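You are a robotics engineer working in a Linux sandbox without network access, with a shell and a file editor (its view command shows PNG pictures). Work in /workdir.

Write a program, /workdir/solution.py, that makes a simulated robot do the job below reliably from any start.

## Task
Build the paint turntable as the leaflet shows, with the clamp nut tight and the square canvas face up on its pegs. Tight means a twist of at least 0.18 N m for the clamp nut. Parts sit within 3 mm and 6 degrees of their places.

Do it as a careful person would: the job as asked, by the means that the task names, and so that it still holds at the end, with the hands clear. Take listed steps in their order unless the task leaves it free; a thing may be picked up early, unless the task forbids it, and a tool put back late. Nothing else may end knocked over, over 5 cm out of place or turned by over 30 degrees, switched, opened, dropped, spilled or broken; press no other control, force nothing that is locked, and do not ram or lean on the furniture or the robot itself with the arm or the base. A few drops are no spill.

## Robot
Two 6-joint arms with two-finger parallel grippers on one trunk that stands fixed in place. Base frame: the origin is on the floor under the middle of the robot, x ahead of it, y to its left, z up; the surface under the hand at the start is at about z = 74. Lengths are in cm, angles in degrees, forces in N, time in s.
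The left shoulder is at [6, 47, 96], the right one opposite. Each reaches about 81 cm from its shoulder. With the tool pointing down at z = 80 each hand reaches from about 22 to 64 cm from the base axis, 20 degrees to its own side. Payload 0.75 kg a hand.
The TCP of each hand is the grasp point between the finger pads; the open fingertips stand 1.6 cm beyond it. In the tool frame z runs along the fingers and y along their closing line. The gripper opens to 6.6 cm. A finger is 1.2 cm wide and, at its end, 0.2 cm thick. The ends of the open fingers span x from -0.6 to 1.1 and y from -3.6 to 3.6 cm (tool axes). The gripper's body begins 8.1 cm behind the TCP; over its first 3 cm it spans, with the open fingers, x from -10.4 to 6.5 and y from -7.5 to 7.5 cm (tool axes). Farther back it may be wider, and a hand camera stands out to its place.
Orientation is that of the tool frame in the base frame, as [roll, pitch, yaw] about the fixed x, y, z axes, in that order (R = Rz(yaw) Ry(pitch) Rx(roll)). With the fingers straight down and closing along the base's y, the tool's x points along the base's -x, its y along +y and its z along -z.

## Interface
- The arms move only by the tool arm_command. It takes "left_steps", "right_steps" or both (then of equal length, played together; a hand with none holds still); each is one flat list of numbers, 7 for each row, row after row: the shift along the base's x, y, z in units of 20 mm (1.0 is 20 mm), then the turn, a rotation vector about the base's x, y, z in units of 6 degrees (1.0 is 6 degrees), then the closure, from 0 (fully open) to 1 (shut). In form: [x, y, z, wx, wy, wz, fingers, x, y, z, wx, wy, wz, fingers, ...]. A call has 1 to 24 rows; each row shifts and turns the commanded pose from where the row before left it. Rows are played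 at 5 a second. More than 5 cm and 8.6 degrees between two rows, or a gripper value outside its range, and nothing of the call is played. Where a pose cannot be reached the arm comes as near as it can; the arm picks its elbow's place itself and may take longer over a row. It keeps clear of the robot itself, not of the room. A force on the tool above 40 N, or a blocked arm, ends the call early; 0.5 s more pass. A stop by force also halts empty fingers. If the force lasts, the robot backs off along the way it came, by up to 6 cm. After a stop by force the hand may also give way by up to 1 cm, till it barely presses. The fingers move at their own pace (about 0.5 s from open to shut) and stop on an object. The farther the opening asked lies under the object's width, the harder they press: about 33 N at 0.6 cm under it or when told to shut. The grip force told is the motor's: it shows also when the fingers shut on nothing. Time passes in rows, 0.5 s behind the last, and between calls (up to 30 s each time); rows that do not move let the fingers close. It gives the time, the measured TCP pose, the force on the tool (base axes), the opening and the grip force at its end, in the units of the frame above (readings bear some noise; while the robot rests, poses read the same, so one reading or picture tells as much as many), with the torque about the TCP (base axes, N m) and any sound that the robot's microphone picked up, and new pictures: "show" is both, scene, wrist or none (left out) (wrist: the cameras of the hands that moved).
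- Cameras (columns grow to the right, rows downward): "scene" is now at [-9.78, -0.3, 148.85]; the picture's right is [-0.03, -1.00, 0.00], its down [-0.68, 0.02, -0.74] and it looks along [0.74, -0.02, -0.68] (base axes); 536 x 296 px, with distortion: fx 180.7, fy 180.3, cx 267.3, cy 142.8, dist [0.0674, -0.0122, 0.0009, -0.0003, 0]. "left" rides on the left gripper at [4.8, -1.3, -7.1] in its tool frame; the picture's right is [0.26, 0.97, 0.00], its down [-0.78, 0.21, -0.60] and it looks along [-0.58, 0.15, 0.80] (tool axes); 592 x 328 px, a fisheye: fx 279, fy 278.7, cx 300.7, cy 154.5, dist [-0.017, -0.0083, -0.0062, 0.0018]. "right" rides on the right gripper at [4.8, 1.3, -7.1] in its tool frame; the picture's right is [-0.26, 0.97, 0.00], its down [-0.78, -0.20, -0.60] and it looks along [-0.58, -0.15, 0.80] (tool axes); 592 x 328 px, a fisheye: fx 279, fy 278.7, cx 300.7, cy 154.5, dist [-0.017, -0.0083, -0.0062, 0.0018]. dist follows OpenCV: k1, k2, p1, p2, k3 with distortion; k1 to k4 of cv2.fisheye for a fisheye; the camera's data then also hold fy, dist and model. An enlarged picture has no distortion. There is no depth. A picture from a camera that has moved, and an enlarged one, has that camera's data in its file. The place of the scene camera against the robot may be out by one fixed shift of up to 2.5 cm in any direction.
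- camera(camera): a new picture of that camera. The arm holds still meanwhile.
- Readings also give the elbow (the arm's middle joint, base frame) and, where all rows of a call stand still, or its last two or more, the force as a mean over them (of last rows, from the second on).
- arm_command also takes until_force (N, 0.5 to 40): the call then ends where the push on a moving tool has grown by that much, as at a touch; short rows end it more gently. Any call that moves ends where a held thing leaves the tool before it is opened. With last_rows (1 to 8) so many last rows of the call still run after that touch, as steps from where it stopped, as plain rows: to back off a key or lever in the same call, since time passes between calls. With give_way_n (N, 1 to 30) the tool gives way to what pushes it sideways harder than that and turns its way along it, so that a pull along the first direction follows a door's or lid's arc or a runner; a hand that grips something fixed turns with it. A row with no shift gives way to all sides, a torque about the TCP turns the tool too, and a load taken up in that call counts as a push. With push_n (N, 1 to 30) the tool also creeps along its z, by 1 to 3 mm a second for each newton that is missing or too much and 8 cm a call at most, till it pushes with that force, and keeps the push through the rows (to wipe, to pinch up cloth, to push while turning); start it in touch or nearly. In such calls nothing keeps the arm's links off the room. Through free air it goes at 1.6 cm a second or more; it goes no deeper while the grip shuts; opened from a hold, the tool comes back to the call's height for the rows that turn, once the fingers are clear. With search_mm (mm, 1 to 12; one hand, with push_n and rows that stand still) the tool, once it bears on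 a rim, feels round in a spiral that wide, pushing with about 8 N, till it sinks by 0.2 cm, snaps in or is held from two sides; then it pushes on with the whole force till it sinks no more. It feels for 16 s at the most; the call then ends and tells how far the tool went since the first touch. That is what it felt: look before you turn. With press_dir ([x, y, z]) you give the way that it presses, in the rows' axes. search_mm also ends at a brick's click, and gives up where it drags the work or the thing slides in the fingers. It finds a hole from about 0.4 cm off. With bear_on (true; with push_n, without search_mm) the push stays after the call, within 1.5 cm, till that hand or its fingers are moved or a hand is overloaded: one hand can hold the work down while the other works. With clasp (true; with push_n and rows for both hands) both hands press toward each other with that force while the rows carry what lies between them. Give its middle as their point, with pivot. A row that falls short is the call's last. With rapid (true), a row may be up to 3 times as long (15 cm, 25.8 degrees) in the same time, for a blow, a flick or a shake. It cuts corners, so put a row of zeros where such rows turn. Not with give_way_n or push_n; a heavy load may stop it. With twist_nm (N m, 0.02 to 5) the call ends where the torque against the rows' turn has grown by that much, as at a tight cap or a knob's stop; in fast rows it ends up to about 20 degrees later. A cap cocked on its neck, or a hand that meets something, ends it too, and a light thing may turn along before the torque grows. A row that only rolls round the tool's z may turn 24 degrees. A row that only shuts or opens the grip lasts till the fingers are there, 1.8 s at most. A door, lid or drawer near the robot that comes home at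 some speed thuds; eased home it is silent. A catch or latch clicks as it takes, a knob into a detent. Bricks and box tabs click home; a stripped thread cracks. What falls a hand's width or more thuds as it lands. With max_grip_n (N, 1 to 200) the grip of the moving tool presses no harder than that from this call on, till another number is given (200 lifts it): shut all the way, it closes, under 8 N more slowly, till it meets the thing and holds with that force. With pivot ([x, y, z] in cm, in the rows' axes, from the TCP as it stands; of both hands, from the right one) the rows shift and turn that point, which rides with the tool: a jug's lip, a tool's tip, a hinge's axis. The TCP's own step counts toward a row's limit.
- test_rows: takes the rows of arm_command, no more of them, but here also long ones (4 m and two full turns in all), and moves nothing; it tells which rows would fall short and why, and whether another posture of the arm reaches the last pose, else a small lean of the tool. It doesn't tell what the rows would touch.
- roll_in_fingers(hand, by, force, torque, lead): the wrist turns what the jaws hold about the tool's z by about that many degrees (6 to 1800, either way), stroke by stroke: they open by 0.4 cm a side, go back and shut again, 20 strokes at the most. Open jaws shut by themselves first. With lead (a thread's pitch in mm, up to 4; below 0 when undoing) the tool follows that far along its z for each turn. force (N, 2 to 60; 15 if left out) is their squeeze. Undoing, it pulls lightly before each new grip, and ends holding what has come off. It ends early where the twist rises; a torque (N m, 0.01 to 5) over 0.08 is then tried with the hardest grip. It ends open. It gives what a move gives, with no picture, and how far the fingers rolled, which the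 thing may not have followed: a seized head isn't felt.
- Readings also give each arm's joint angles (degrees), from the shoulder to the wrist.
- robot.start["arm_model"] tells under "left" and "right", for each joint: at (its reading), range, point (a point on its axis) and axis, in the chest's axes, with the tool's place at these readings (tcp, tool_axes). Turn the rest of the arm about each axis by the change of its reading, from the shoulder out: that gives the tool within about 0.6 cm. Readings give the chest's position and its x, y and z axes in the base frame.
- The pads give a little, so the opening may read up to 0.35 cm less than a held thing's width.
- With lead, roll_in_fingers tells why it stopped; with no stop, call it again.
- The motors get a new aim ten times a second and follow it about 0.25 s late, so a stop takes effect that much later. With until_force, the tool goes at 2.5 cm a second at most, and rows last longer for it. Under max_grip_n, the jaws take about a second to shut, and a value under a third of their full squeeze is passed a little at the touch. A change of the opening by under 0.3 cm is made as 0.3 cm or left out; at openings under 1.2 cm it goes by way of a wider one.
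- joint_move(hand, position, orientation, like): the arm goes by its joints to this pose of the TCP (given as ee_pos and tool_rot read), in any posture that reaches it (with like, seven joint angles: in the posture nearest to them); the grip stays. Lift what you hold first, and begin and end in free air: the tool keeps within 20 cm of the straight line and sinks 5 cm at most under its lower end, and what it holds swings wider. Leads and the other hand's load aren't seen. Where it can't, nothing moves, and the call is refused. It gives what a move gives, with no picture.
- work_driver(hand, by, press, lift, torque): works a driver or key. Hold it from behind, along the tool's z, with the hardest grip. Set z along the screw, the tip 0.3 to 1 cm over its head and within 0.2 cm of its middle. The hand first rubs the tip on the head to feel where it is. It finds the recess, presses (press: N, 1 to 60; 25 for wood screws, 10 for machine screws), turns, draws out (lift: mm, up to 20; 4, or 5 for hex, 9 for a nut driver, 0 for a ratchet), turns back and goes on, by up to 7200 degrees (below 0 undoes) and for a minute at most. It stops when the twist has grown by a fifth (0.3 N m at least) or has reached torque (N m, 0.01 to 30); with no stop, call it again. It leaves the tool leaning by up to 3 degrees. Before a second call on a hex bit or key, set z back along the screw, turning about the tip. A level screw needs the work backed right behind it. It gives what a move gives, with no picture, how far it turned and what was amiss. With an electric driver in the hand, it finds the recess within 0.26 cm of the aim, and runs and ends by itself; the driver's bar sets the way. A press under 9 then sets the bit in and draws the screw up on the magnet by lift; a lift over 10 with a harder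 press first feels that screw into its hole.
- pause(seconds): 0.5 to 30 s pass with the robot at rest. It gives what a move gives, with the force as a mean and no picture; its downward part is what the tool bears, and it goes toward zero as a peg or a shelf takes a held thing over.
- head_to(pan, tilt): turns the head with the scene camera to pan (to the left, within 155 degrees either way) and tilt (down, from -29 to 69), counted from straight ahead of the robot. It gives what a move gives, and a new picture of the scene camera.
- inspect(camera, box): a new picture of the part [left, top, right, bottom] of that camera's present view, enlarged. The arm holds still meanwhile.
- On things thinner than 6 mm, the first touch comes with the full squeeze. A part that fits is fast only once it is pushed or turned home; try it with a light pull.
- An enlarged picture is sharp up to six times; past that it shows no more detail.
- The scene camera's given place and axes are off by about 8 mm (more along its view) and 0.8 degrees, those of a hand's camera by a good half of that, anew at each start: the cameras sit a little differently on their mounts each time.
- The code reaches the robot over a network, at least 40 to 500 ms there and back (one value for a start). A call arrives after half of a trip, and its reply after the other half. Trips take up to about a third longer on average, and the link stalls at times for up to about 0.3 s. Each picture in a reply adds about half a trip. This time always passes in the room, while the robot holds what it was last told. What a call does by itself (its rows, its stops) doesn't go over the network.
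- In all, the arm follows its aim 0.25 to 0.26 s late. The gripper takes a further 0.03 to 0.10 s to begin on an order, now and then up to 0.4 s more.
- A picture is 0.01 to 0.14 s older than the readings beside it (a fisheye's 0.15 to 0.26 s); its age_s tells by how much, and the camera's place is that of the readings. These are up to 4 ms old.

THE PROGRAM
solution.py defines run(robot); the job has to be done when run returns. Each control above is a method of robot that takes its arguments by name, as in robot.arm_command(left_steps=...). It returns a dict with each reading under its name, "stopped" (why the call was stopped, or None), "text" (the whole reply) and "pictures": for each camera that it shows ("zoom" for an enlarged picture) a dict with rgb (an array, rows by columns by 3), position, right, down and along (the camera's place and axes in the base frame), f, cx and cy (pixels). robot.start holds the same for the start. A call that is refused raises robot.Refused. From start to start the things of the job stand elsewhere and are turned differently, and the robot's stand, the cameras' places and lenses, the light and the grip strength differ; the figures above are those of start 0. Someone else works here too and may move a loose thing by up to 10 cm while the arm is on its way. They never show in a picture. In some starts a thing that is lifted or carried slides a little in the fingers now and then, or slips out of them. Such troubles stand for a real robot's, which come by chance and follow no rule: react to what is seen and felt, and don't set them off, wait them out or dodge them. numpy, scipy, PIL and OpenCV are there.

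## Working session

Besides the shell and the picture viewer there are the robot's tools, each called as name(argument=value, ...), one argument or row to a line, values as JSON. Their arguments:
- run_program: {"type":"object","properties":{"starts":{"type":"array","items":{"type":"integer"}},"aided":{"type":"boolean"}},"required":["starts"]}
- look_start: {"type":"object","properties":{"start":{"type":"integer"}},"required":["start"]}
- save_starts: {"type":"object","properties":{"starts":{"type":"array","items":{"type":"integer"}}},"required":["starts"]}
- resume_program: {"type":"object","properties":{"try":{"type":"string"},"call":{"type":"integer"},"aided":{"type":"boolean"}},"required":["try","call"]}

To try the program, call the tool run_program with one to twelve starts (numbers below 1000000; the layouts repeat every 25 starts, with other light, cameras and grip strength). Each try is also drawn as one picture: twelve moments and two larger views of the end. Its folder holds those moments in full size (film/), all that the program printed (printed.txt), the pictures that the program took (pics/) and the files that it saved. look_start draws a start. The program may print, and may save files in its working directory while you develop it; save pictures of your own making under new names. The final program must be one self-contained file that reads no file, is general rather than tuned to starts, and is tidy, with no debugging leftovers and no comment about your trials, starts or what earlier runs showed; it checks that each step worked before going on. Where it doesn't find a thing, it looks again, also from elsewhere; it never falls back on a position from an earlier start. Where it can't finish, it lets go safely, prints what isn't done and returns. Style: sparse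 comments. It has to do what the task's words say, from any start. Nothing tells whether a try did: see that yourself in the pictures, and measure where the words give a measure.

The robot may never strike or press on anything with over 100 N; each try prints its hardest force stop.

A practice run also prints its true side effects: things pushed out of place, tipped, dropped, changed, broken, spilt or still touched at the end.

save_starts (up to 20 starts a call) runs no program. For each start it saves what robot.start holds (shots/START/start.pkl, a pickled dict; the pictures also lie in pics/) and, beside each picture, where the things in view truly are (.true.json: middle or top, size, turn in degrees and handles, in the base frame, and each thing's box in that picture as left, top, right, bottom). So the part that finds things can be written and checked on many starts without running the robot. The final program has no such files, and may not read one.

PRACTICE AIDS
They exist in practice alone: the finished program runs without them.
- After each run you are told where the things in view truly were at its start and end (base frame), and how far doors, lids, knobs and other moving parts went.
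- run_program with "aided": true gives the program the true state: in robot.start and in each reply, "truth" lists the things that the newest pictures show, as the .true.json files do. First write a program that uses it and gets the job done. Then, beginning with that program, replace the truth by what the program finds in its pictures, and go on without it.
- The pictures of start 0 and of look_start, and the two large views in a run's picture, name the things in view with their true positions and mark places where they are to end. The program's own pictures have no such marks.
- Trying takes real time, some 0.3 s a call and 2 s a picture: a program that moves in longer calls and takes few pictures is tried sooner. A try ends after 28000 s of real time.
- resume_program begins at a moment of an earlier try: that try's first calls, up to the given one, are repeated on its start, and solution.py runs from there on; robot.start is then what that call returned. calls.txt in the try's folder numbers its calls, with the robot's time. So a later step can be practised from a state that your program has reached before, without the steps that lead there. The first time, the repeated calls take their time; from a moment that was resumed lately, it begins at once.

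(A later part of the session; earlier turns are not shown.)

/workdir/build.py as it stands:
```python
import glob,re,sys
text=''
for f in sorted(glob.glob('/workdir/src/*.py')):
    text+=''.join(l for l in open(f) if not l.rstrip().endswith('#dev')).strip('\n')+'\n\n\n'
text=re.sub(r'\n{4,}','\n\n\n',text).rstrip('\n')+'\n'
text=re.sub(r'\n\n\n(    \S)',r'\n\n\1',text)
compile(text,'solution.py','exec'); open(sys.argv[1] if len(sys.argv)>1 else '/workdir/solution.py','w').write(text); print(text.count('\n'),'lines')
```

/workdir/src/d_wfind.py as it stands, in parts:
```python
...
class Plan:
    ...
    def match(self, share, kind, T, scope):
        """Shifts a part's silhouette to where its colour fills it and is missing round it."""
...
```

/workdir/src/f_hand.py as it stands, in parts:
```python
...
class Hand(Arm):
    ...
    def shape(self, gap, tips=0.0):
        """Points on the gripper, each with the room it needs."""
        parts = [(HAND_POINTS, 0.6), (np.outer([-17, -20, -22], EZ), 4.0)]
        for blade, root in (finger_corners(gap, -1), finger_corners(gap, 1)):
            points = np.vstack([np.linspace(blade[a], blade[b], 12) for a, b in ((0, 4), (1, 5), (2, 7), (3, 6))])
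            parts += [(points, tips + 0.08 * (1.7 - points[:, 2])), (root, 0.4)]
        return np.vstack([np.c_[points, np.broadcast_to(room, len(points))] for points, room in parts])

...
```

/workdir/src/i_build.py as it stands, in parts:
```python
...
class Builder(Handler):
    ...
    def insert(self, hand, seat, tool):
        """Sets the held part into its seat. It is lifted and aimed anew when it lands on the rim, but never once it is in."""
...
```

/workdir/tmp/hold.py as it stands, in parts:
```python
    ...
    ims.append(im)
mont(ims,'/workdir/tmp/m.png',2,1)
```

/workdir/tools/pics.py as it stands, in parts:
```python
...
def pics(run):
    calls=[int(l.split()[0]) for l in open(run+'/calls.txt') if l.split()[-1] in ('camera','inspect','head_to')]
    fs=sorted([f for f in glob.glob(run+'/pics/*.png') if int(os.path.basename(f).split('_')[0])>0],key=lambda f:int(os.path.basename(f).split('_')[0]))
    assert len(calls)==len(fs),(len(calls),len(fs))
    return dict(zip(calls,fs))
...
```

```bash
cd /workdir && python - <<'EOF'
import re,glob,collections
g=collections.defaultdict(list)
for f in glob.glob('runs/07[2-8]*/log.txt'):
    for l in open(f):
        m=re.match(r' \* \d+ +([a-z ]+?) \[.*?\] ([\d.]+) gap ([\d.]+)',l)
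        if m: g[m[1]].append((float(m[3]),float(m[2])))
import numpy as np
for k,v in g.items():
    v=np.array(v); print(k,len(v),'gap',np.percentile(v[:,0],[0,2,50,98,100]),'score',np.percentile(v[:,1],[0,2,50]))
EOF
for d in runs/0[0-6]* runs/07[0-8]*; do rm -rf $d/pics $d/film; find $d -maxdepth 1 \( -name '*.pkl' -o -name '*_*.png' -o -name '*.jpg' -o -name '*.npz' \) -delete; done; du -sh runs; find tmp -size +5M | head -20
```

```text
thrust bearing 108 gap [3.   3.   3.02 3.1  3.1 ] score [0.53   0.5414 0.605 ]
hub 90 gap [4.62 4.62 4.65 4.69 4.69] score [0.41   0.6656 0.73  ]
yellow arm 132 gap [2.29 2.29 2.3  2.32 2.32] score [0.57   0.6348 0.795 ]
blue arm 256 gap [2.29 2.29 2.31 2.35 2.36] score [0.26 0.49 0.78]
washer 106 gap [2.31 2.35 2.43 2.67 2.69] score [0.42 0.54 0.64]
clamp nut 90 gap [2.99 2.99 3.04 3.1  3.1 ] score [0.61   0.6678 0.765 ]
peg 356 gap [2.2  2.21 2.24 2.27 2.28] score [0.58  0.591 0.68 ]
canvas 91 gap [1.61 1.61 1.62 1.63 1.63] score [0.73 0.75 0.84]
wall 371 gap [0.2  0.2  0.22 0.28 0.28] score [0.63 0.71 0.87]
1.2G	runs
tmp/bobs3.pkl
tmp/bobs2.pkl
tmp/fobs.pkl
tmp/bobs.pkl
```

```bash
cd /workdir && python build.py && python tools/names.py solution.py | head; python -c "
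import ast;s=open('solution.py').read();ast.parse(s);print(len(s.split('\n')),'#dev' in s, 'open(' in s)" && cp solution.py tmp/sol_082.py && cp -r src tmp/src_082
```

```text
2606 lines
unused local out_way in edges
unused local side in post_model
unused local way in post_model
unused local headings in __init__
unused local now in slopes
unused local blade in shape
unused local points in room
unused local places in travel
unused local eye in sight_station
unused local board in misses
2607 False False
```

run_program(
  starts=[200,207,214,221,228,235],
)

```text
start 200: the program ran to its end; ended at 1391 s after 829 calls; force stops 0; side effects: none; picture: runs/082_start200/film.png
truly, at the start (base frame, cm): thrust bearing middle [30.4, 17.9, 75.4], turned 171.0 degrees; turntable hub middle [40.3, 24.5, 77.5], turned -90.0 degrees; turntable arm middle [51.3, 28.6, 75.5], turned -80.0 degrees; turntable arm middle [56.8, 26.0, 75.5], turned -90.0 degrees; thick washer middle [43.8, 15.3, 75.1], turned 20.0 degrees; canvas peg middle [40.2, 19.5, 77.0], turned -88.0 degrees; canvas peg middle [61.5, 31.9, 77.0], turned -167.0 degrees; canvas peg middle [48.7, 14.2, 77.0], turned -155.0 degrees; canvas peg middle [29.1, 27.6, 77.0], turned 117.0 degrees; square canvas middle [45.8, -41.6, 82.5], turned -90.0 degrees; splash wall middle [45.8, -21.9, 80.4], turned 0.0 degrees; splash wall middle [45.8, -26.4, 80.4], turned 0.0 degrees; splash wall middle [45.8, -30.9, 80.4], turned 0.0 degrees; splash wall middle [45.8, -35.4, 80.4], turned 0.0 degrees; clamp nut middle [63.6, 27.0, 75.2], turned 63.0 degrees; turntable base middle [45.8, -4.0, 77.2], turned -90.0 degrees
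truly, at the end (base frame, cm): thrust bearing middle [45.8, -4.0, 77.2], turned 106.0 degrees; turntable hub middle [45.8, -4.0, 80.3], turned 39.0 degrees; turntable arm middle [45.8, -4.0, 80.8], turned 43.0 degrees; turntable arm middle [45.8, -4.0, 80.8], turned -47.0 degrees; thick washer middle [45.8, -4.0, 81.6], turned -76.0 degrees; canvas peg middle [50.4, 0.4, 82.4], turned 149.0 degrees; canvas peg middle [41.1, -8.4, 82.4], turned -138.0 degrees; canvas peg middle [41.4, 0.8, 82.4], turned -152.0 degrees; canvas peg middle [50.1, -8.6, 82.4], turned 87.0 degrees; square canvas middle [45.7, -4.1, 84.4], turned 178.0 degrees; splash wall middle [33.1, -4.1, 81.6], turned 90.0 degrees; splash wall middle [45.8, 8.9, 81.6], turned 0.0 degrees; splash wall middle [45.8, -16.9, 81.6], turned 0.0 degrees; splash wall middle [58.5, -4.1, 81.6], turned 90.0 degrees; clamp nut middle [45.8, -4.0, 82.5], turned 69.0 degrees
The turntable is built.

start 207: the program ran to its end; ended at 1844 s after 914 calls; force stops 0; side effects: none; picture: runs/082_start207/film.png
truly, at the start (base frame, cm): thrust bearing middle [28.5, 39.2, 75.3], turned -114.0 degrees; turntable hub middle [50.0, 43.7, 76.5], turned -111.0 degrees; turntable arm middle [41.7, 14.4, 75.5], turned 174.0 degrees; turntable arm middle [56.9, 28.1, 75.5], turned 22.0 degrees; thick washer middle [62.3, 19.1, 75.1], turned 180.0 degrees; canvas peg middle [44.8, 36.0, 77.0], turned 145.0 degrees; canvas peg middle [29.3, 26.1, 77.0], turned 112.0 degrees; canvas peg middle [28.1, 1.7, 76.1], turned -134.0 degrees; canvas peg middle [40.6, 19.9, 77.0], turned 108.0 degrees; square canvas middle [45.8, -41.6, 82.5], turned -90.0 degrees; splash wall middle [45.8, -21.9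, 80.4], turned 0.0 degrees; splash wall middle [45.8, -26.4, 80.4], turned 0.0 degrees; splash wall middle [45.8, -30.9, 80.4], turned 0.0 degrees; splash wall middle [45.8, -35.4, 80.4], turned 0.0 degrees; clamp nut middle [35.7, 33.6, 75.5], turned -122.0 degrees; turntable base middle [45.8, -4.0, 77.2], turned -90.0 degrees
truly, at the end (base frame, cm): thrust bearing middle [45.8, -4.1, 77.2], turned 14.0 degrees; turntable hub middle [45.8, -4.0, 80.3], turned -140.0 degrees; turntable arm middle [45.8, -4.0, 80.8], turned -136.0 degrees; turntable arm middle [45.8, -4.0, 80.8], turned 135.0 degrees; thick washer middle [45.7, -4.0, 81.6], turned -84.0 degrees; canvas peg middle [50.3, -8.6, 82.4], turned -51.0 degrees; canvas peg middle [41.3, 0.5, 82.4], turned 83.0 degrees; canvas peg middle [50.4, 0.4, 82.4], turned -1.0 degrees; canvas peg middle [41.2, -8.4, 82.4], turned -59.0 degrees; square canvas middle [45.8, -4.1, 84.4], turned 180.0 degrees; splash wall middle [33.1, -4.0, 81.6], turned 90.0 degrees; splash wall middle [58.7, -4.1, 81.6], turned 90.0 degrees; splash wall middle [45.7, 8.8, 81.6], turned 0.0 degrees; splash wall middle [45.9, -16.7, 81.6], turned 0.0 degrees; clamp nut middle [45.8, -4.0, 82.5], turned -128.0 degrees
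Setback: the blue arm is not where it was
Setback: the blue arm is not where it was
Setback: the blue arm is not where it was
Setback: the blue arm is not where it was
Setback: the blue arm is not where it was
Setback: the peg is not where it was
The turntable is built.

start 214: the program ran to its end; ended at 1621 s after 933 calls; force stops 0; side effects: none; picture: runs/082_start214/film.png
truly, at the start (base frame, cm): thrust bearing middle [47.3, 14.3, 75.4], turned -128.0 degrees; turntable hub middle [40.3, 21.9, 77.5], turned 28.0 degrees; turntable arm middle [54.8, 26.0, 75.5], turned -90.0 degrees; turntable arm middle [49.8, 36.3, 75.5], turned 82.0 degrees; thick washer middle [33.1, 17.0, 74.8], turned -27.0 degrees; canvas peg middle [67.6, 29.2, 77.0], turned 111.0 degrees; canvas peg middle [33.9, 24.7, 77.0], turned -111.0 degrees; canvas peg middle [41.5, 14.5, 77.0], turned 39.0 degrees; canvas peg middle [51.0, 19.2, 77.0], turned 80.0 degrees; square canvas middle [50.8, -41.5, 82.5], turned -90.0 degrees; splash wall middle [50.8, -21.8, 80.4], turned 0.0 degrees; splash wall middle [50.8, -26.3, 80.4], turned 0.0 degrees; splash wall middle [50.8, -30.8, 80.4], turned 0.0 degrees; splash wall middle [50.8, -35.3, 80.4], turned 0.0 degrees; clamp nut middle [36.2, 40.8, 75.2], turned -58.0 degrees; turntable base middle [50.8, -4.0, 77.2], turned -90.0 degrees
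truly, at the end (base frame, cm): thrust bearing middle [50.8, -4.0, 77.2], turned -136.0 degrees; turntable hub middle [50.8, -4.0, 80.3], turned 41.0 degrees; turntable arm middle [50.8, -4.0, 80.8], turned -135.0 degrees; turntable arm middle [50.8, -4.0, 80.8], turned 135.0 degrees; thick washer middle [50.8, -4.1, 81.6], turned -37.0 degrees; canvas peg middle [55.3, 0.5, 82.4], turned 56.0 degrees; canvas peg middle [46.3, 0.5, 82.4], turned 70.0 degrees; canvas peg middle [46.2, -8.5, 82.4], turned -153.0 degrees; canvas peg middle [55.3, -8.5, 82.4], turned -119.0 degrees; square canvas middle [50.7, -4.0, 84.4], turned -179.0 degrees; splash wall middle [50.8, 8.9, 81.6], turned 0.0 degrees; splash wall middle [38.0, -3.9, 81.6], turned 90.0 degrees; splash wall middle [50.8, -16.9, 81.6], turned 0.0 degrees; splash wall middle [63.5, -4.1, 81.6], turned 90.0 degrees; clamp nut middle [50.8, -4.0, 82.5], turned 10.0 degrees
Setback: a peg has left its hole
The turntable is built.

start 221: the program ran to its end; ended at 1581 s after 851 calls; force stops 0; side effects: none; picture: runs/082_start221/film.png
truly, at the start (base frame, cm): thrust bearing middle [33.3, 37.1, 75.2], turned 56.0 degrees; turntable hub middle [47.7, 26.7, 77.5], turned -52.0 degrees; turntable arm middle [54.8, 26.0, 75.5], turned -90.0 degrees; turntable arm middle [65.8, 29.4, 75.5], turned -128.0 degrees; thick washer middle [50.5, 34.1, 75.1], turned -113.0 degrees; canvas peg middle [49.3, 13.8, 77.0], turned -170.0 degrees; canvas peg middle [61.0, 16.2, 77.0], turned -177.0 degrees; canvas peg middle [65.3, 18.3, 77.0], turned -126.0 degrees; canvas peg middle [40.9, 39.8, 77.0], turned 85.0 degrees; square canvas middle [50.8, -41.6, 82.5], turned -90.0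 degrees; splash wall middle [50.8, -21.9, 80.4], turned 0.0 degrees; splash wall middle [50.8, -26.4, 80.4], turned 0.0 degrees; splash wall middle [50.8, -30.9, 80.4], turned 0.0 degrees; splash wall middle [50.8, -35.4, 80.4], turned 0.0 degrees; clamp nut middle [55.9, 39.1, 75.5], turned 111.0 degrees; turntable base middle [50.8, -4.0, 77.2], turned -90.0 degrees
truly, at the end (base frame, cm): thrust bearing middle [50.8, -4.0, 77.2], turned 165.0 degrees; turntable hub middle [50.8, -4.0, 80.3], turned -139.0 degrees; turntable arm middle [50.8, -4.0, 80.8], turned -135.0 degrees; turntable arm middle [50.8, -4.0, 80.8], turned -45.0 degrees; thick washer middle [50.8, -4.0, 81.6], turned -11.0 degrees; canvas peg middle [55.4, -8.5, 82.4], turned 18.0 degrees; canvas peg middle [46.3, 0.5, 82.4], turned 125.0 degrees; canvas peg middle [46.3, -8.6, 82.4], turned -122.0 degrees; canvas peg middle [55.3, 0.5, 82.4], turned -17.0 degrees; square canvas middle [50.8, -4.0, 84.4], turned -180.0 degrees; splash wall middle [50.9, 8.9, 81.6], turned 0.0 degrees; splash wall middle [38.1, -4.0, 81.6], turned 90.0 degrees; splash wall middle [50.8, -16.8, 81.6], turned 0.0 degrees; splash wall middle [63.7, -4.1, 81.6], turned 90.0 degrees; clamp nut middle [50.8, -4.0, 82.5], turned -49.0 degrees
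The turntable is built.

start 228: the program ran to its end; ended at 2262 s after 1112 calls; force stops 0; side effects: none; picture: runs/082_start228/film.png
truly, at the start (base frame, cm): thrust bearing middle [35.3, 16.0, 75.4], turned -90.0 degrees; turntable hub middle [23.9, 36.0, 77.5], turned -177.0 degrees; turntable arm middle [43.0, 21.5, 75.5], turned 108.0 degrees; turntable arm middle [54.5, 32.8, 75.5], turned -115.0 degrees; thick washer middle [23.0, 12.8, 74.8], turned -106.0 degrees; canvas peg middle [42.7, 34.5, 77.0], turned -121.0 degrees; canvas peg middle [28.5, 16.5, 77.0], turned 93.0 degrees; canvas peg middle [36.4, 29.8, 77.0], turned 82.0 degrees; canvas peg middle [39.7, 43.4, 75.1], turned 169.0 degrees; square canvas middle [40.8, -41.6, 82.5], turned -90.0 degrees; splash wall middle [40.8, -21.9, 80.4], turned 0.0 degrees; splash wall middle [40.8, -26.4, 80.4], turned 0.0 degrees; splash wall middle [40.8, -30.9, 80.4], turned 0.0 degrees; splash wall middle [40.8, -35.4, 80.4], turned 0.0 degrees; clamp nut middle [54.8, 18.9, 75.5], turned 147.0 degrees; turntable base middle [40.8, -4.0, 77.2], turned -90.0 degrees
truly, at the end (base frame, cm): thrust bearing middle [40.8, -4.0, 77.2], turned -31.0 degrees; turntable hub middle [40.7, -4.0, 80.3], turned -138.0 degrees; turntable arm middle [40.7, -4.0, 80.8], turned -134.0 degrees; turntable arm middle [40.7, -4.0, 80.8], turned -44.0 degrees; thick washer middle [40.7, -4.0, 81.6], turned -122.0 degrees; canvas peg middle [45.3, -8.5, 82.4], turned 61.0 degrees; canvas peg middle [36.3, -8.6, 82.4], turned -41.0 degrees; canvas peg middle [45.2, 0.6, 82.4], turned 124.0 degrees; canvas peg middle [36.2, 0.4, 82.4], turned -70.0 degrees; square canvas middle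 [40.9, -4.2, 84.4], turned -179.0 degrees; splash wall middle [27.9, -4.2, 81.6], turned 90.0 degrees; splash wall middle [40.7, 8.7, 81.6], turned 0.0 degrees; splash wall middle [40.9, -16.7, 81.6], turned 0.0 degrees; splash wall middle [53.6, -4.1, 81.6], turned 90.0 degrees; clamp nut middle [40.7, -4.0, 82.5], turned -44.0 degrees
Setback: a peg has left its hole
Setback: a peg has left its hole
Setback: the base is not where it was
Setback: the wall does not stand in its slots
The turntable is built.

start 235: the program ran to its end; ended at 3202 s after 2023 calls; force stops 0; side effects: none; picture: runs/082_start235/film.png
truly, at the start (base frame, cm): thrust bearing middle [63.4, 8.0, 75.1], turned -11.0 degrees; turntable hub middle [43.0, 13.1, 77.5], turned -49.0 degrees; turntable arm middle [62.3, 22.0, 75.5], turned -101.0 degrees; turntable arm middle [54.0, 11.0, 75.5], turned 69.0 degrees; thick washer middle [36.1, 25.9, 75.1], turned -144.0 degrees; canvas peg middle [45.1, 21.1, 77.0], turned 111.0 degrees; canvas peg middle [30.1, 27.4, 77.0], turned 12.0 degrees; canvas peg middle [29.6, 6.7, 77.0], turned 88.0 degrees; canvas peg middle [29.3, 16.9, 77.0], turned 32.0 degrees; square canvas middle [45.8, -51.6, 82.5], turned -90.0 degrees; splash wall middle [45.8, -31.9, 80.4], turned 0.0 degrees; splash wall middle [45.8, -36.4, 80.4], turned 0.0 degrees; splash wall middle [45.8, -40.9, 80.4], turned 0.0 degrees; splash wall middle [45.8, -45.4, 80.4], turned 0.0 degrees; clamp nut middle [53.0, 29.4, 75.5], turned -98.0 degrees; turntable base middle [45.8, -14.0, 77.2], turned -90.0 degrees
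truly, at the end (base frame, cm): thrust bearing middle [45.8, -14.0, 77.2], turned -1.0 degrees; turntable hub middle [45.8, -14.0, 80.3], turned 39.0 degrees; turntable arm middle [45.8, -14.0, 80.8], turned 43.0 degrees; turntable arm middle [45.8, -14.0, 80.8], turned 133.0 degrees; thick washer middle [45.8, -14.0, 81.6], turned 103.0 degrees; canvas peg middle [50.6, -9.6, 82.4], turned 178.0 degrees; canvas peg middle [50.2, -18.6, 82.4], turned 178.0 degrees; canvas peg middle [41.4, -9.3, 82.4], turned 95.0 degrees; square canvas middle [45.8, -51.6, 82.5], turned -90.0 degrees; splash wall middle [45.8, -31.7, 80.4], turned 0.0 degrees; splash wall middle [45.8, -36.2, 80.4], turned 0.0 degrees; splash wall middle [45.8, -40.7, 80.4], turned 0.0 degrees; splash wall middle [45.8, -45.2, 80.4], turned 0.0 degrees; clamp nut middle [45.8, -14.0, 82.5], turned 53.0 degrees
Setback: a peg has left its hole
Setback: the peg cannot be taken
Setback: the peg is out of reach
Setback: the peg cannot be taken
Setback: the peg cannot be taken
Setback: the peg cannot be taken
Setback: the peg cannot be taken
Setback: the peg cannot be taken
Setback: the peg cannot be taken
Not done: the pegs are not all in; the canvas is not on its pegs; the far wall is not in; the right wall is not in; the left wall is not in; the near wall is not in; the canvas is not in the middle.
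```

```bash
cd /workdir; ls -la --time-style=full-iso runs/082_start*/printed.txt; for r in 235 214 228; do echo == $r; cut -c1-100 runs/082_start$r/printed.txt | head -4; done
```

```text
-rw-r--r-- 1 agent agent  24 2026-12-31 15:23:19.750099709 +0000 runs/082_start200/printed.txt
-rw-r--r-- 1 agent agent 271 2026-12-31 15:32:33.016447916 +0000 runs/082_start207/printed.txt
-rw-r--r-- 1 agent agent  57 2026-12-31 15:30:45.416452749 +0000 runs/082_start214/printed.txt
-rw-r--r-- 1 agent agent  24 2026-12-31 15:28:09.491800751 +0000 runs/082_start221/printed.txt
-rw-r--r-- 1 agent agent 174 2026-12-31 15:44:09.756416627 +0000 runs/082_start228/printed.txt
-rw-r--r-- 1 agent agent 496 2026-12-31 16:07:20.124354187 +0000 runs/082_start235/printed.txt
== 235
Setback: a peg has left its hole
Setback: the peg cannot be taken
Setback: the peg is out of reach
Setback: the peg cannot be taken
== 214
Setback: a peg has left its hole
The turntable is built.
== 228
Setback: a peg has left its hole
Setback: a peg has left its hole
Setback: the base is not where it was
Setback: the wall does not stand in its slots
```

View /workdir/runs/082_start235/film.png

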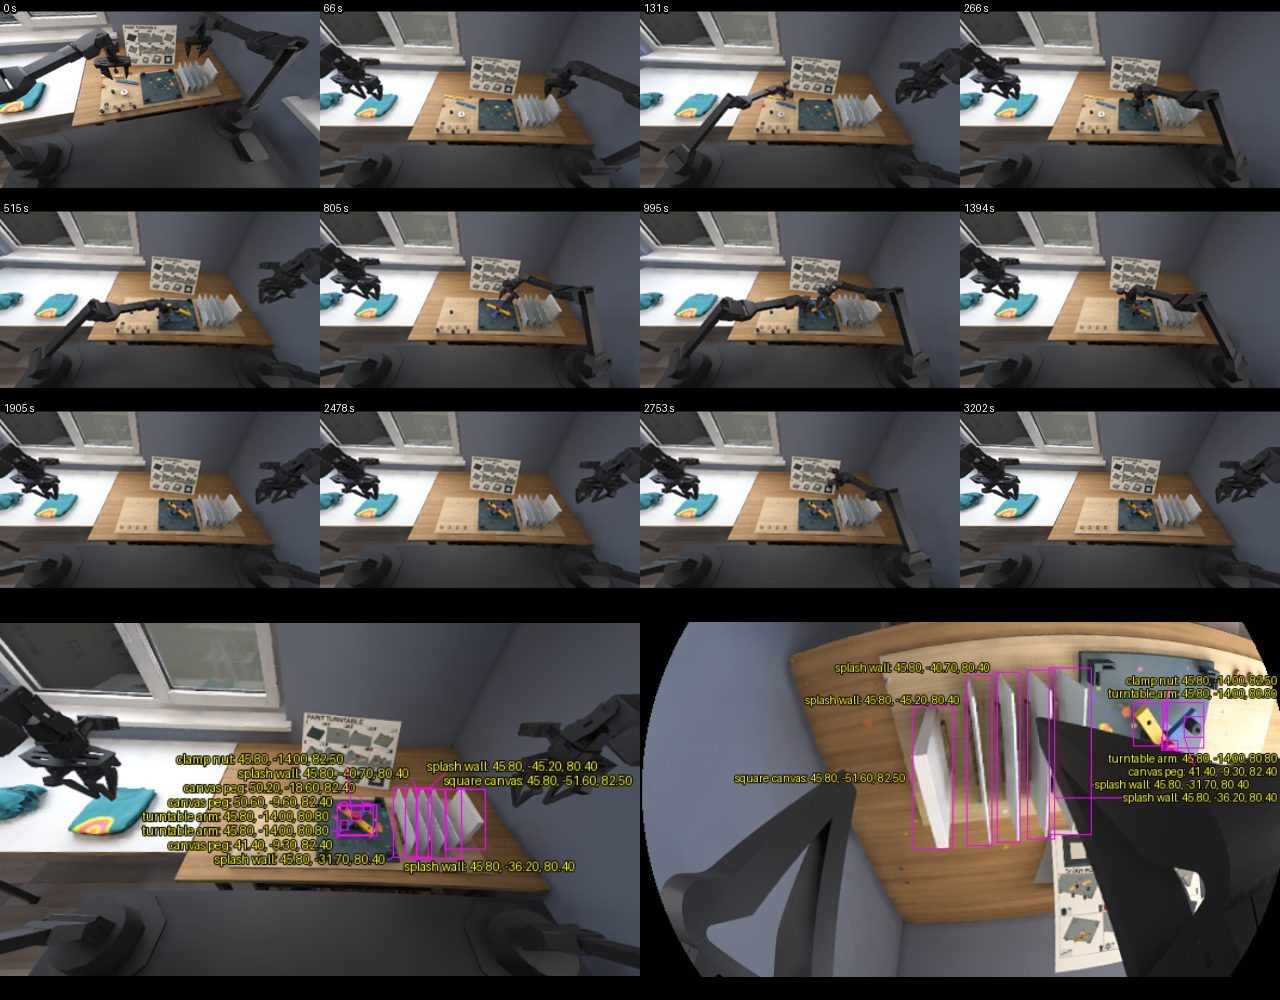

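```bash
cd /workdir && python - <<'EOF'
# calls around the 'pause' that opens each recovery
for s in (235,214,228):
    L=[l.split() for l in open(f'runs/082_start{s}/calls.txt')]
    ps=[(int(a[0]),float(a[1])) for a,b in zip(L,L[1:]) if a[-1]=='pause' and b[-1]=='pause' ]
    print(s,ps[-40:])
EOF
```

```text
235 [(573, 1019.0), (574, 1020.1), (577, 1023.9), (578, 1025.0), (581, 1028.8), (582, 1029.9), (783, 1419.5), (947, 1642.4), (1017, 1735.7), (1184, 1977.3), (1351, 2220.8), (1518, 2459.1), (1685, 2703.7), (1852, 2946.7), (2019, 3193.0)]
214 [(426, 775.9), (427, 777.0), (430, 780.8), (431, 781.9), (434, 785.9), (435, 787.0), (667, 1198.6), (931, 1616.2)]
228 [(446, 920.3), (447, 921.7), (450, 926.3), (451, 927.7), (454, 932.3), (455, 933.7), (746, 1585.0), (806, 1702.9), (1065, 2185.0), (1110, 2257.1)]
```

```bash
cd /workdir && cat > tmp/mm.py <<'EOF'
import sys,cv2,numpy as np
sys.path.insert(0,'/workdir')
from tools.pics import pics
def sheet(items,cols,w=330,h=240):
    ims=[]
    for run,ns in items:
        p=pics(run)
        for n in (ns if isinstance(ns,list) else [k for k in p if ns[0]<=k<=ns[1]]):
            im=cv2.imread(p[n]); s=min(w/im.shape[1],h/im.shape[0]); im=cv2.resize(im,None,fx=s,fy=s,interpolation=cv2.INTER_AREA)
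            im=(255*(im/255.)**0.75).astype(np.uint8)
            im=np.pad(im,((0,h-im.shape[0]),(0,w-im.shape[1]),(0,0))); cv2.putText(im,str(n),(4,18),0,0.6,(0,255,255),2); ims.append(im)
    ims+=[ims[0]*0]*(-len(ims)%cols)
    cv2.imwrite('/workdir/tmp/m.png',np.vstack([np.hstack(ims[i:i+cols]) for i in range(0,len(ims),cols)]))
EOF
python -c "
import sys; sys.path.insert(0,'tmp')
from mm import *
sheet([('runs/082_start235',(735,792))],5)"; sed -n '750,784p' runs/082_start235/calls.txt | awk '{printf "%s %s %s | ", $1,$2,$4}'
```

```text
750 1355.3 arm_command | 751 1356.7 arm_command | 752 1358.1 arm_command | 753 1359.5 arm_command | 754 1360.9 arm_command | 755 1362.3 arm_command | 756 1363.8 arm_command | 757 1365.2 arm_command | 758 1366.6 arm_command | 759 1368.0 arm_command | 760 1369.4 arm_command | 761 1370.8 arm_command | 762 1372.2 arm_command | 763 1372.2 camera | 764 1372.4 inspect | 765 1375.1 arm_command | 766 1377.1 arm_command | 767 1377.2 camera | 768 1377.4 inspect | 769 1384.8 arm_command | 770 1388.8 arm_command | 771 1394.2 arm_command | 772 1395.6 arm_command | 773 1398.0 arm_command | 774 1399.6 arm_command | 775 1399.7 camera | 776 1405.0 arm_command | 777 1407.8 arm_command | 778 1410.2 arm_command | 779 1411.8 arm_command | 780 1411.9 camera | 781 1417.6 arm_command | 782 1417.7 inspect | 783 1419.5 pause | 784 1420.6 pause | 
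```

View /workdir/tmp/m.png

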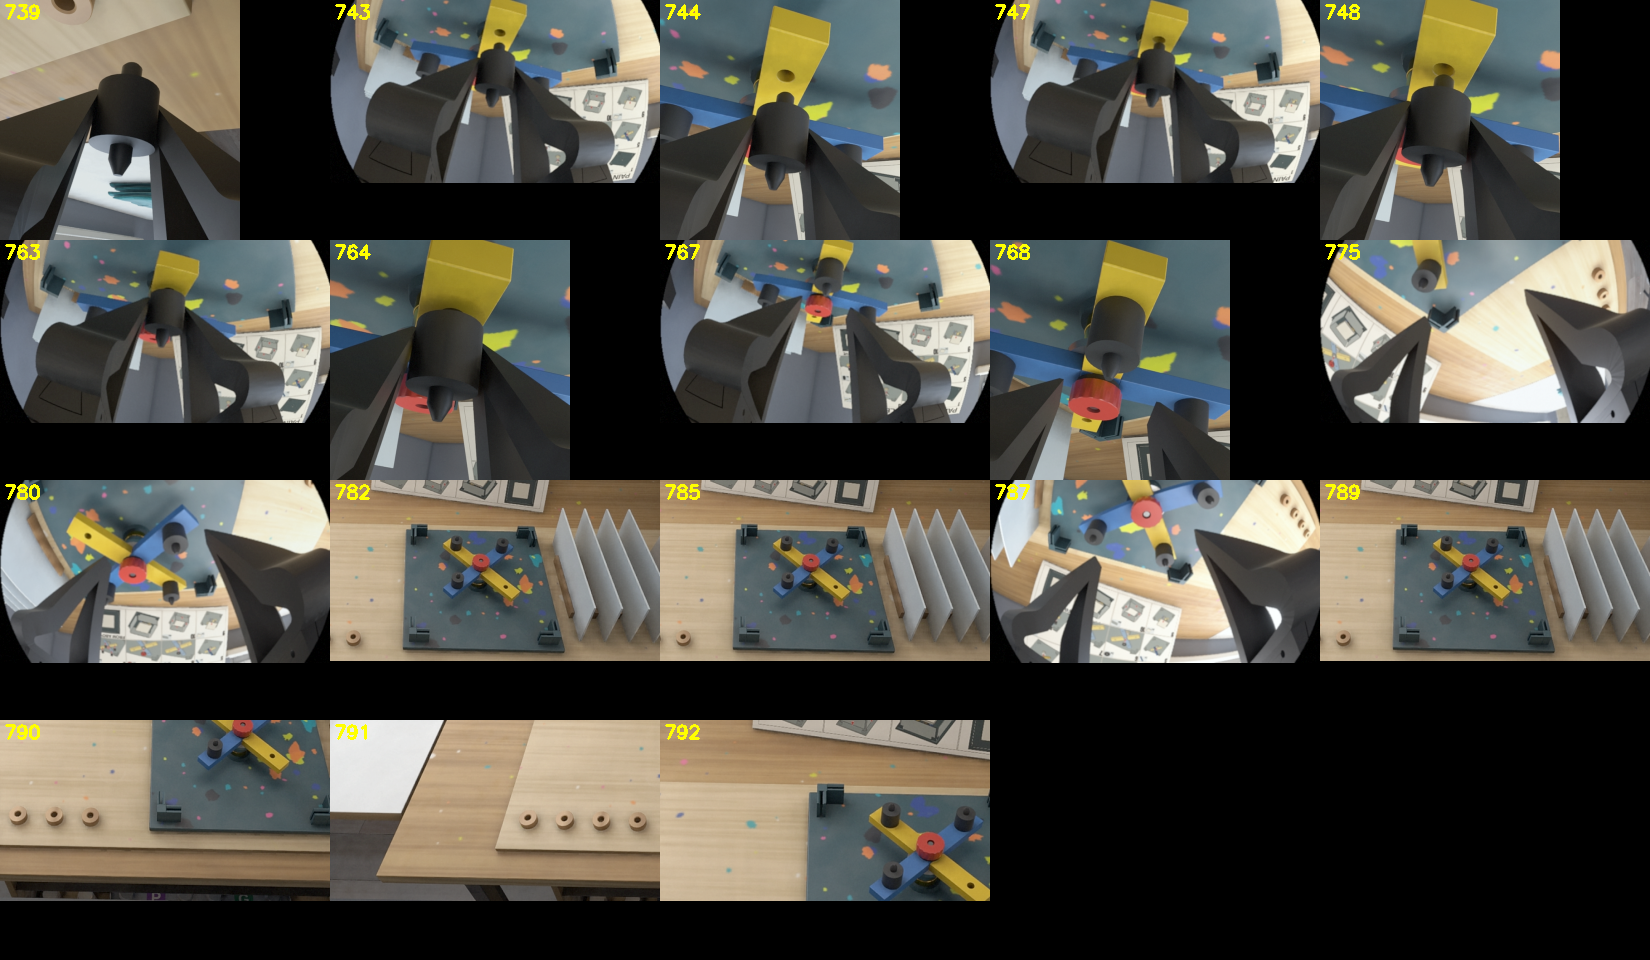

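```bash
cd /workdir && python -c "
import sys; sys.path.insert(0,'tmp')
from mm import *
sheet([('runs/082_start235',(588,738))],7,250,180)"
```

```text
(no output)
```

View /workdir/tmp/m.png

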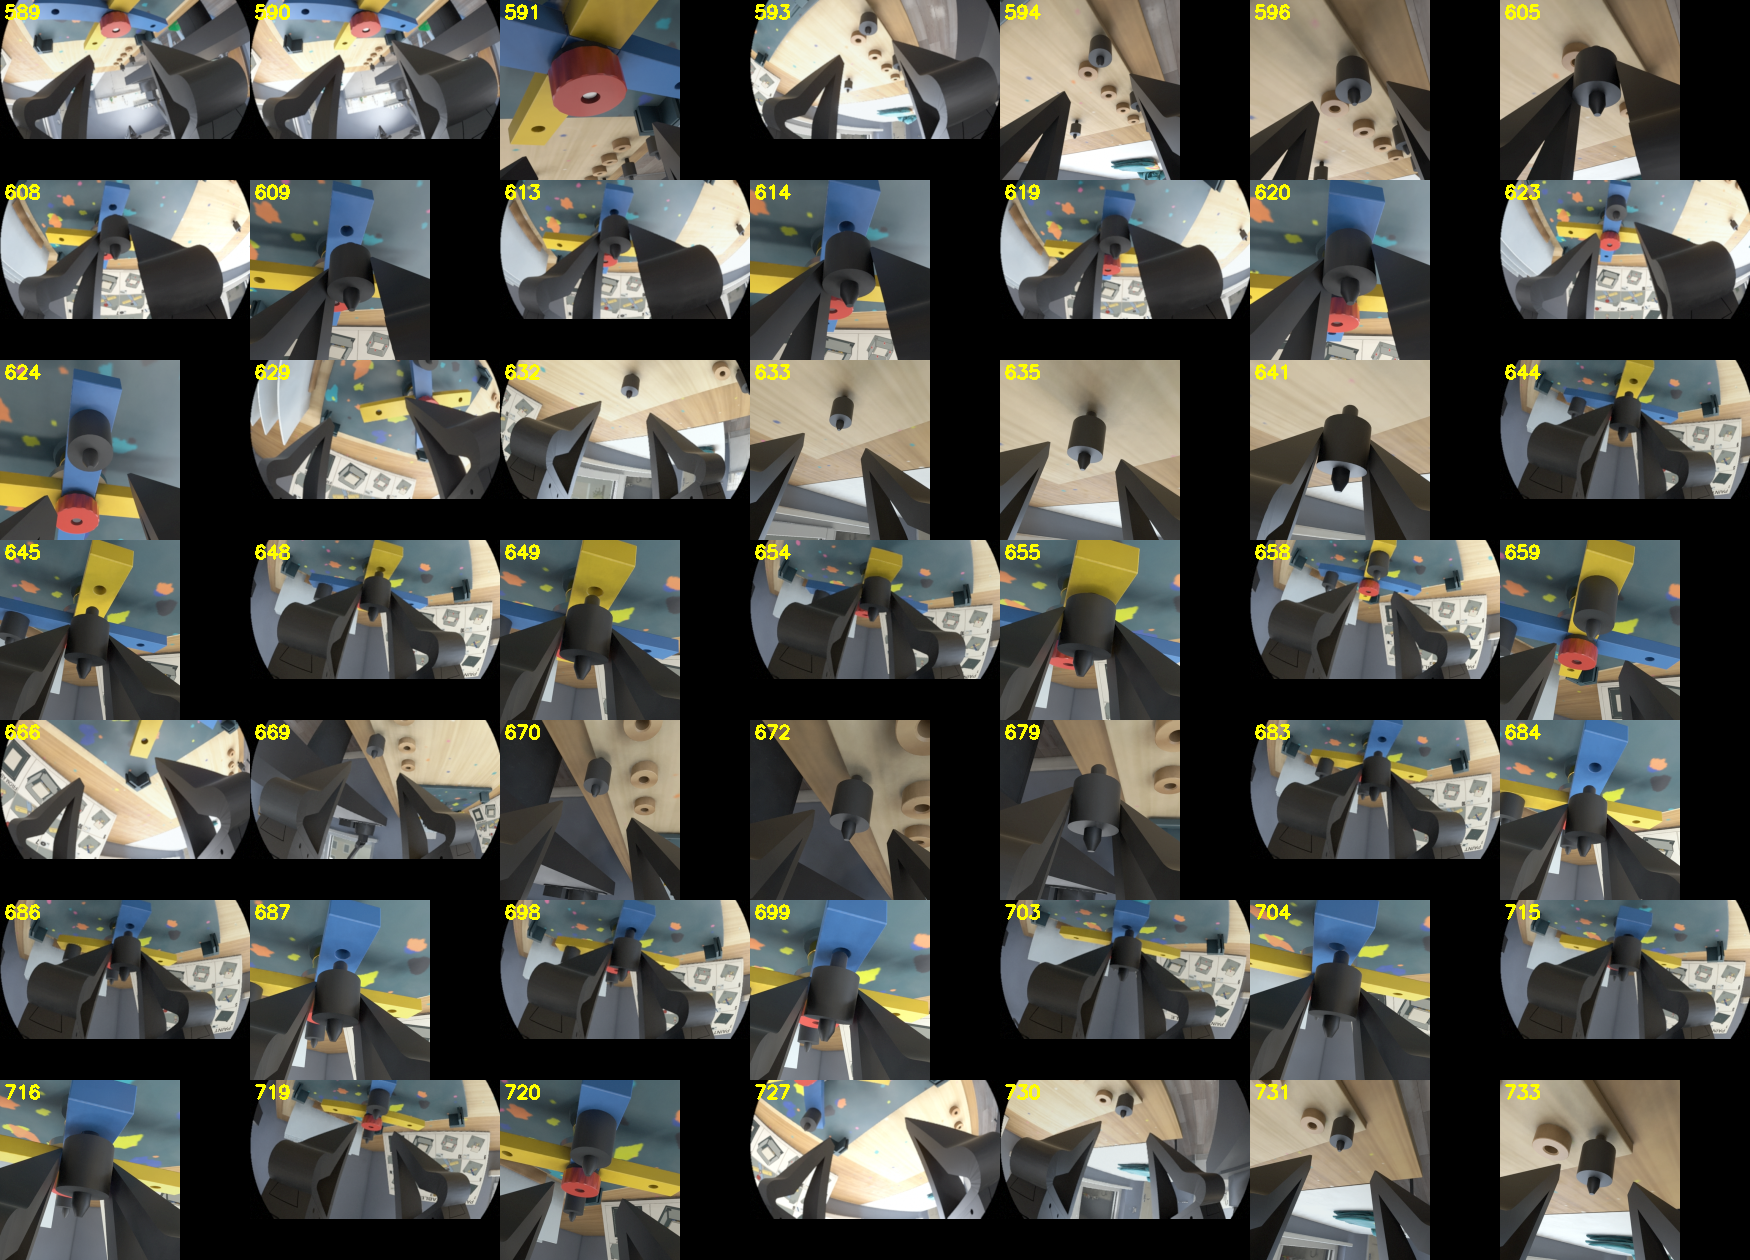

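```bash
cd /workdir && python -c "
import sys; sys.path.insert(0,'tmp')
from mm import *
sheet([('runs/082_start235',[683,686,698,703,719,743])],3,592,328)"; cp tmp/m.png tmp/m1.png; sed -n '680,704p' runs/082_start235/calls.txt | awk '{printf "%s %s %s | ", $1,$2,$4}'; python -c "
import sys; sys.path.insert(0,'tmp')
from mm import *
p=pics('runs/082_start214'); print([k for k in p if 440<k<700])
sheet([('runs/082_start214',[k for k in p if 440<k<690 and ('zoom' not in p[k] or k>660)])],6,296,170)"
```

```text
680 1238.8 arm_command | 681 1240.1 arm_command | 682 1241.3 arm_command | 683 1241.3 camera | 684 1241.5 inspect | 685 1244.5 arm_command | 686 1244.6 camera | 687 1244.8 inspect | 688 1247.6 arm_command | 689 1249.0 arm_command | 690 1250.4 arm_command | 691 1251.8 arm_command | 692 1253.2 arm_command | 693 1254.6 arm_command | 694 1256.0 arm_command | 695 1257.5 arm_command | 696 1258.9 arm_command | 697 1260.4 arm_command | 698 1260.5 camera | 699 1260.6 inspect | 700 1263.5 arm_command | 701 1264.9 arm_command | 702 1266.3 arm_command | 703 1266.4 camera | 704 1266.6 inspect | [442, 443, 444, 447, 448, 450, 458, 461, 462, 465, 466, 472, 473, 476, 477, 483, 486, 487, 489, 495, 498, 499, 502, 503, 522, 523, 526, 527, 534, 537, 538, 540, 546, 549, 550, 552, 553, 570, 571, 574, 575, 582, 585, 586, 588, 598, 601, 602, 605, 606, 614, 615, 619, 620, 635, 636, 640, 641, 653, 654, 657, 658, 664, 666, 669, 671, 673, 674, 675, 676, 677, 679, 680, 682, 688, 691, 698, 699]
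```

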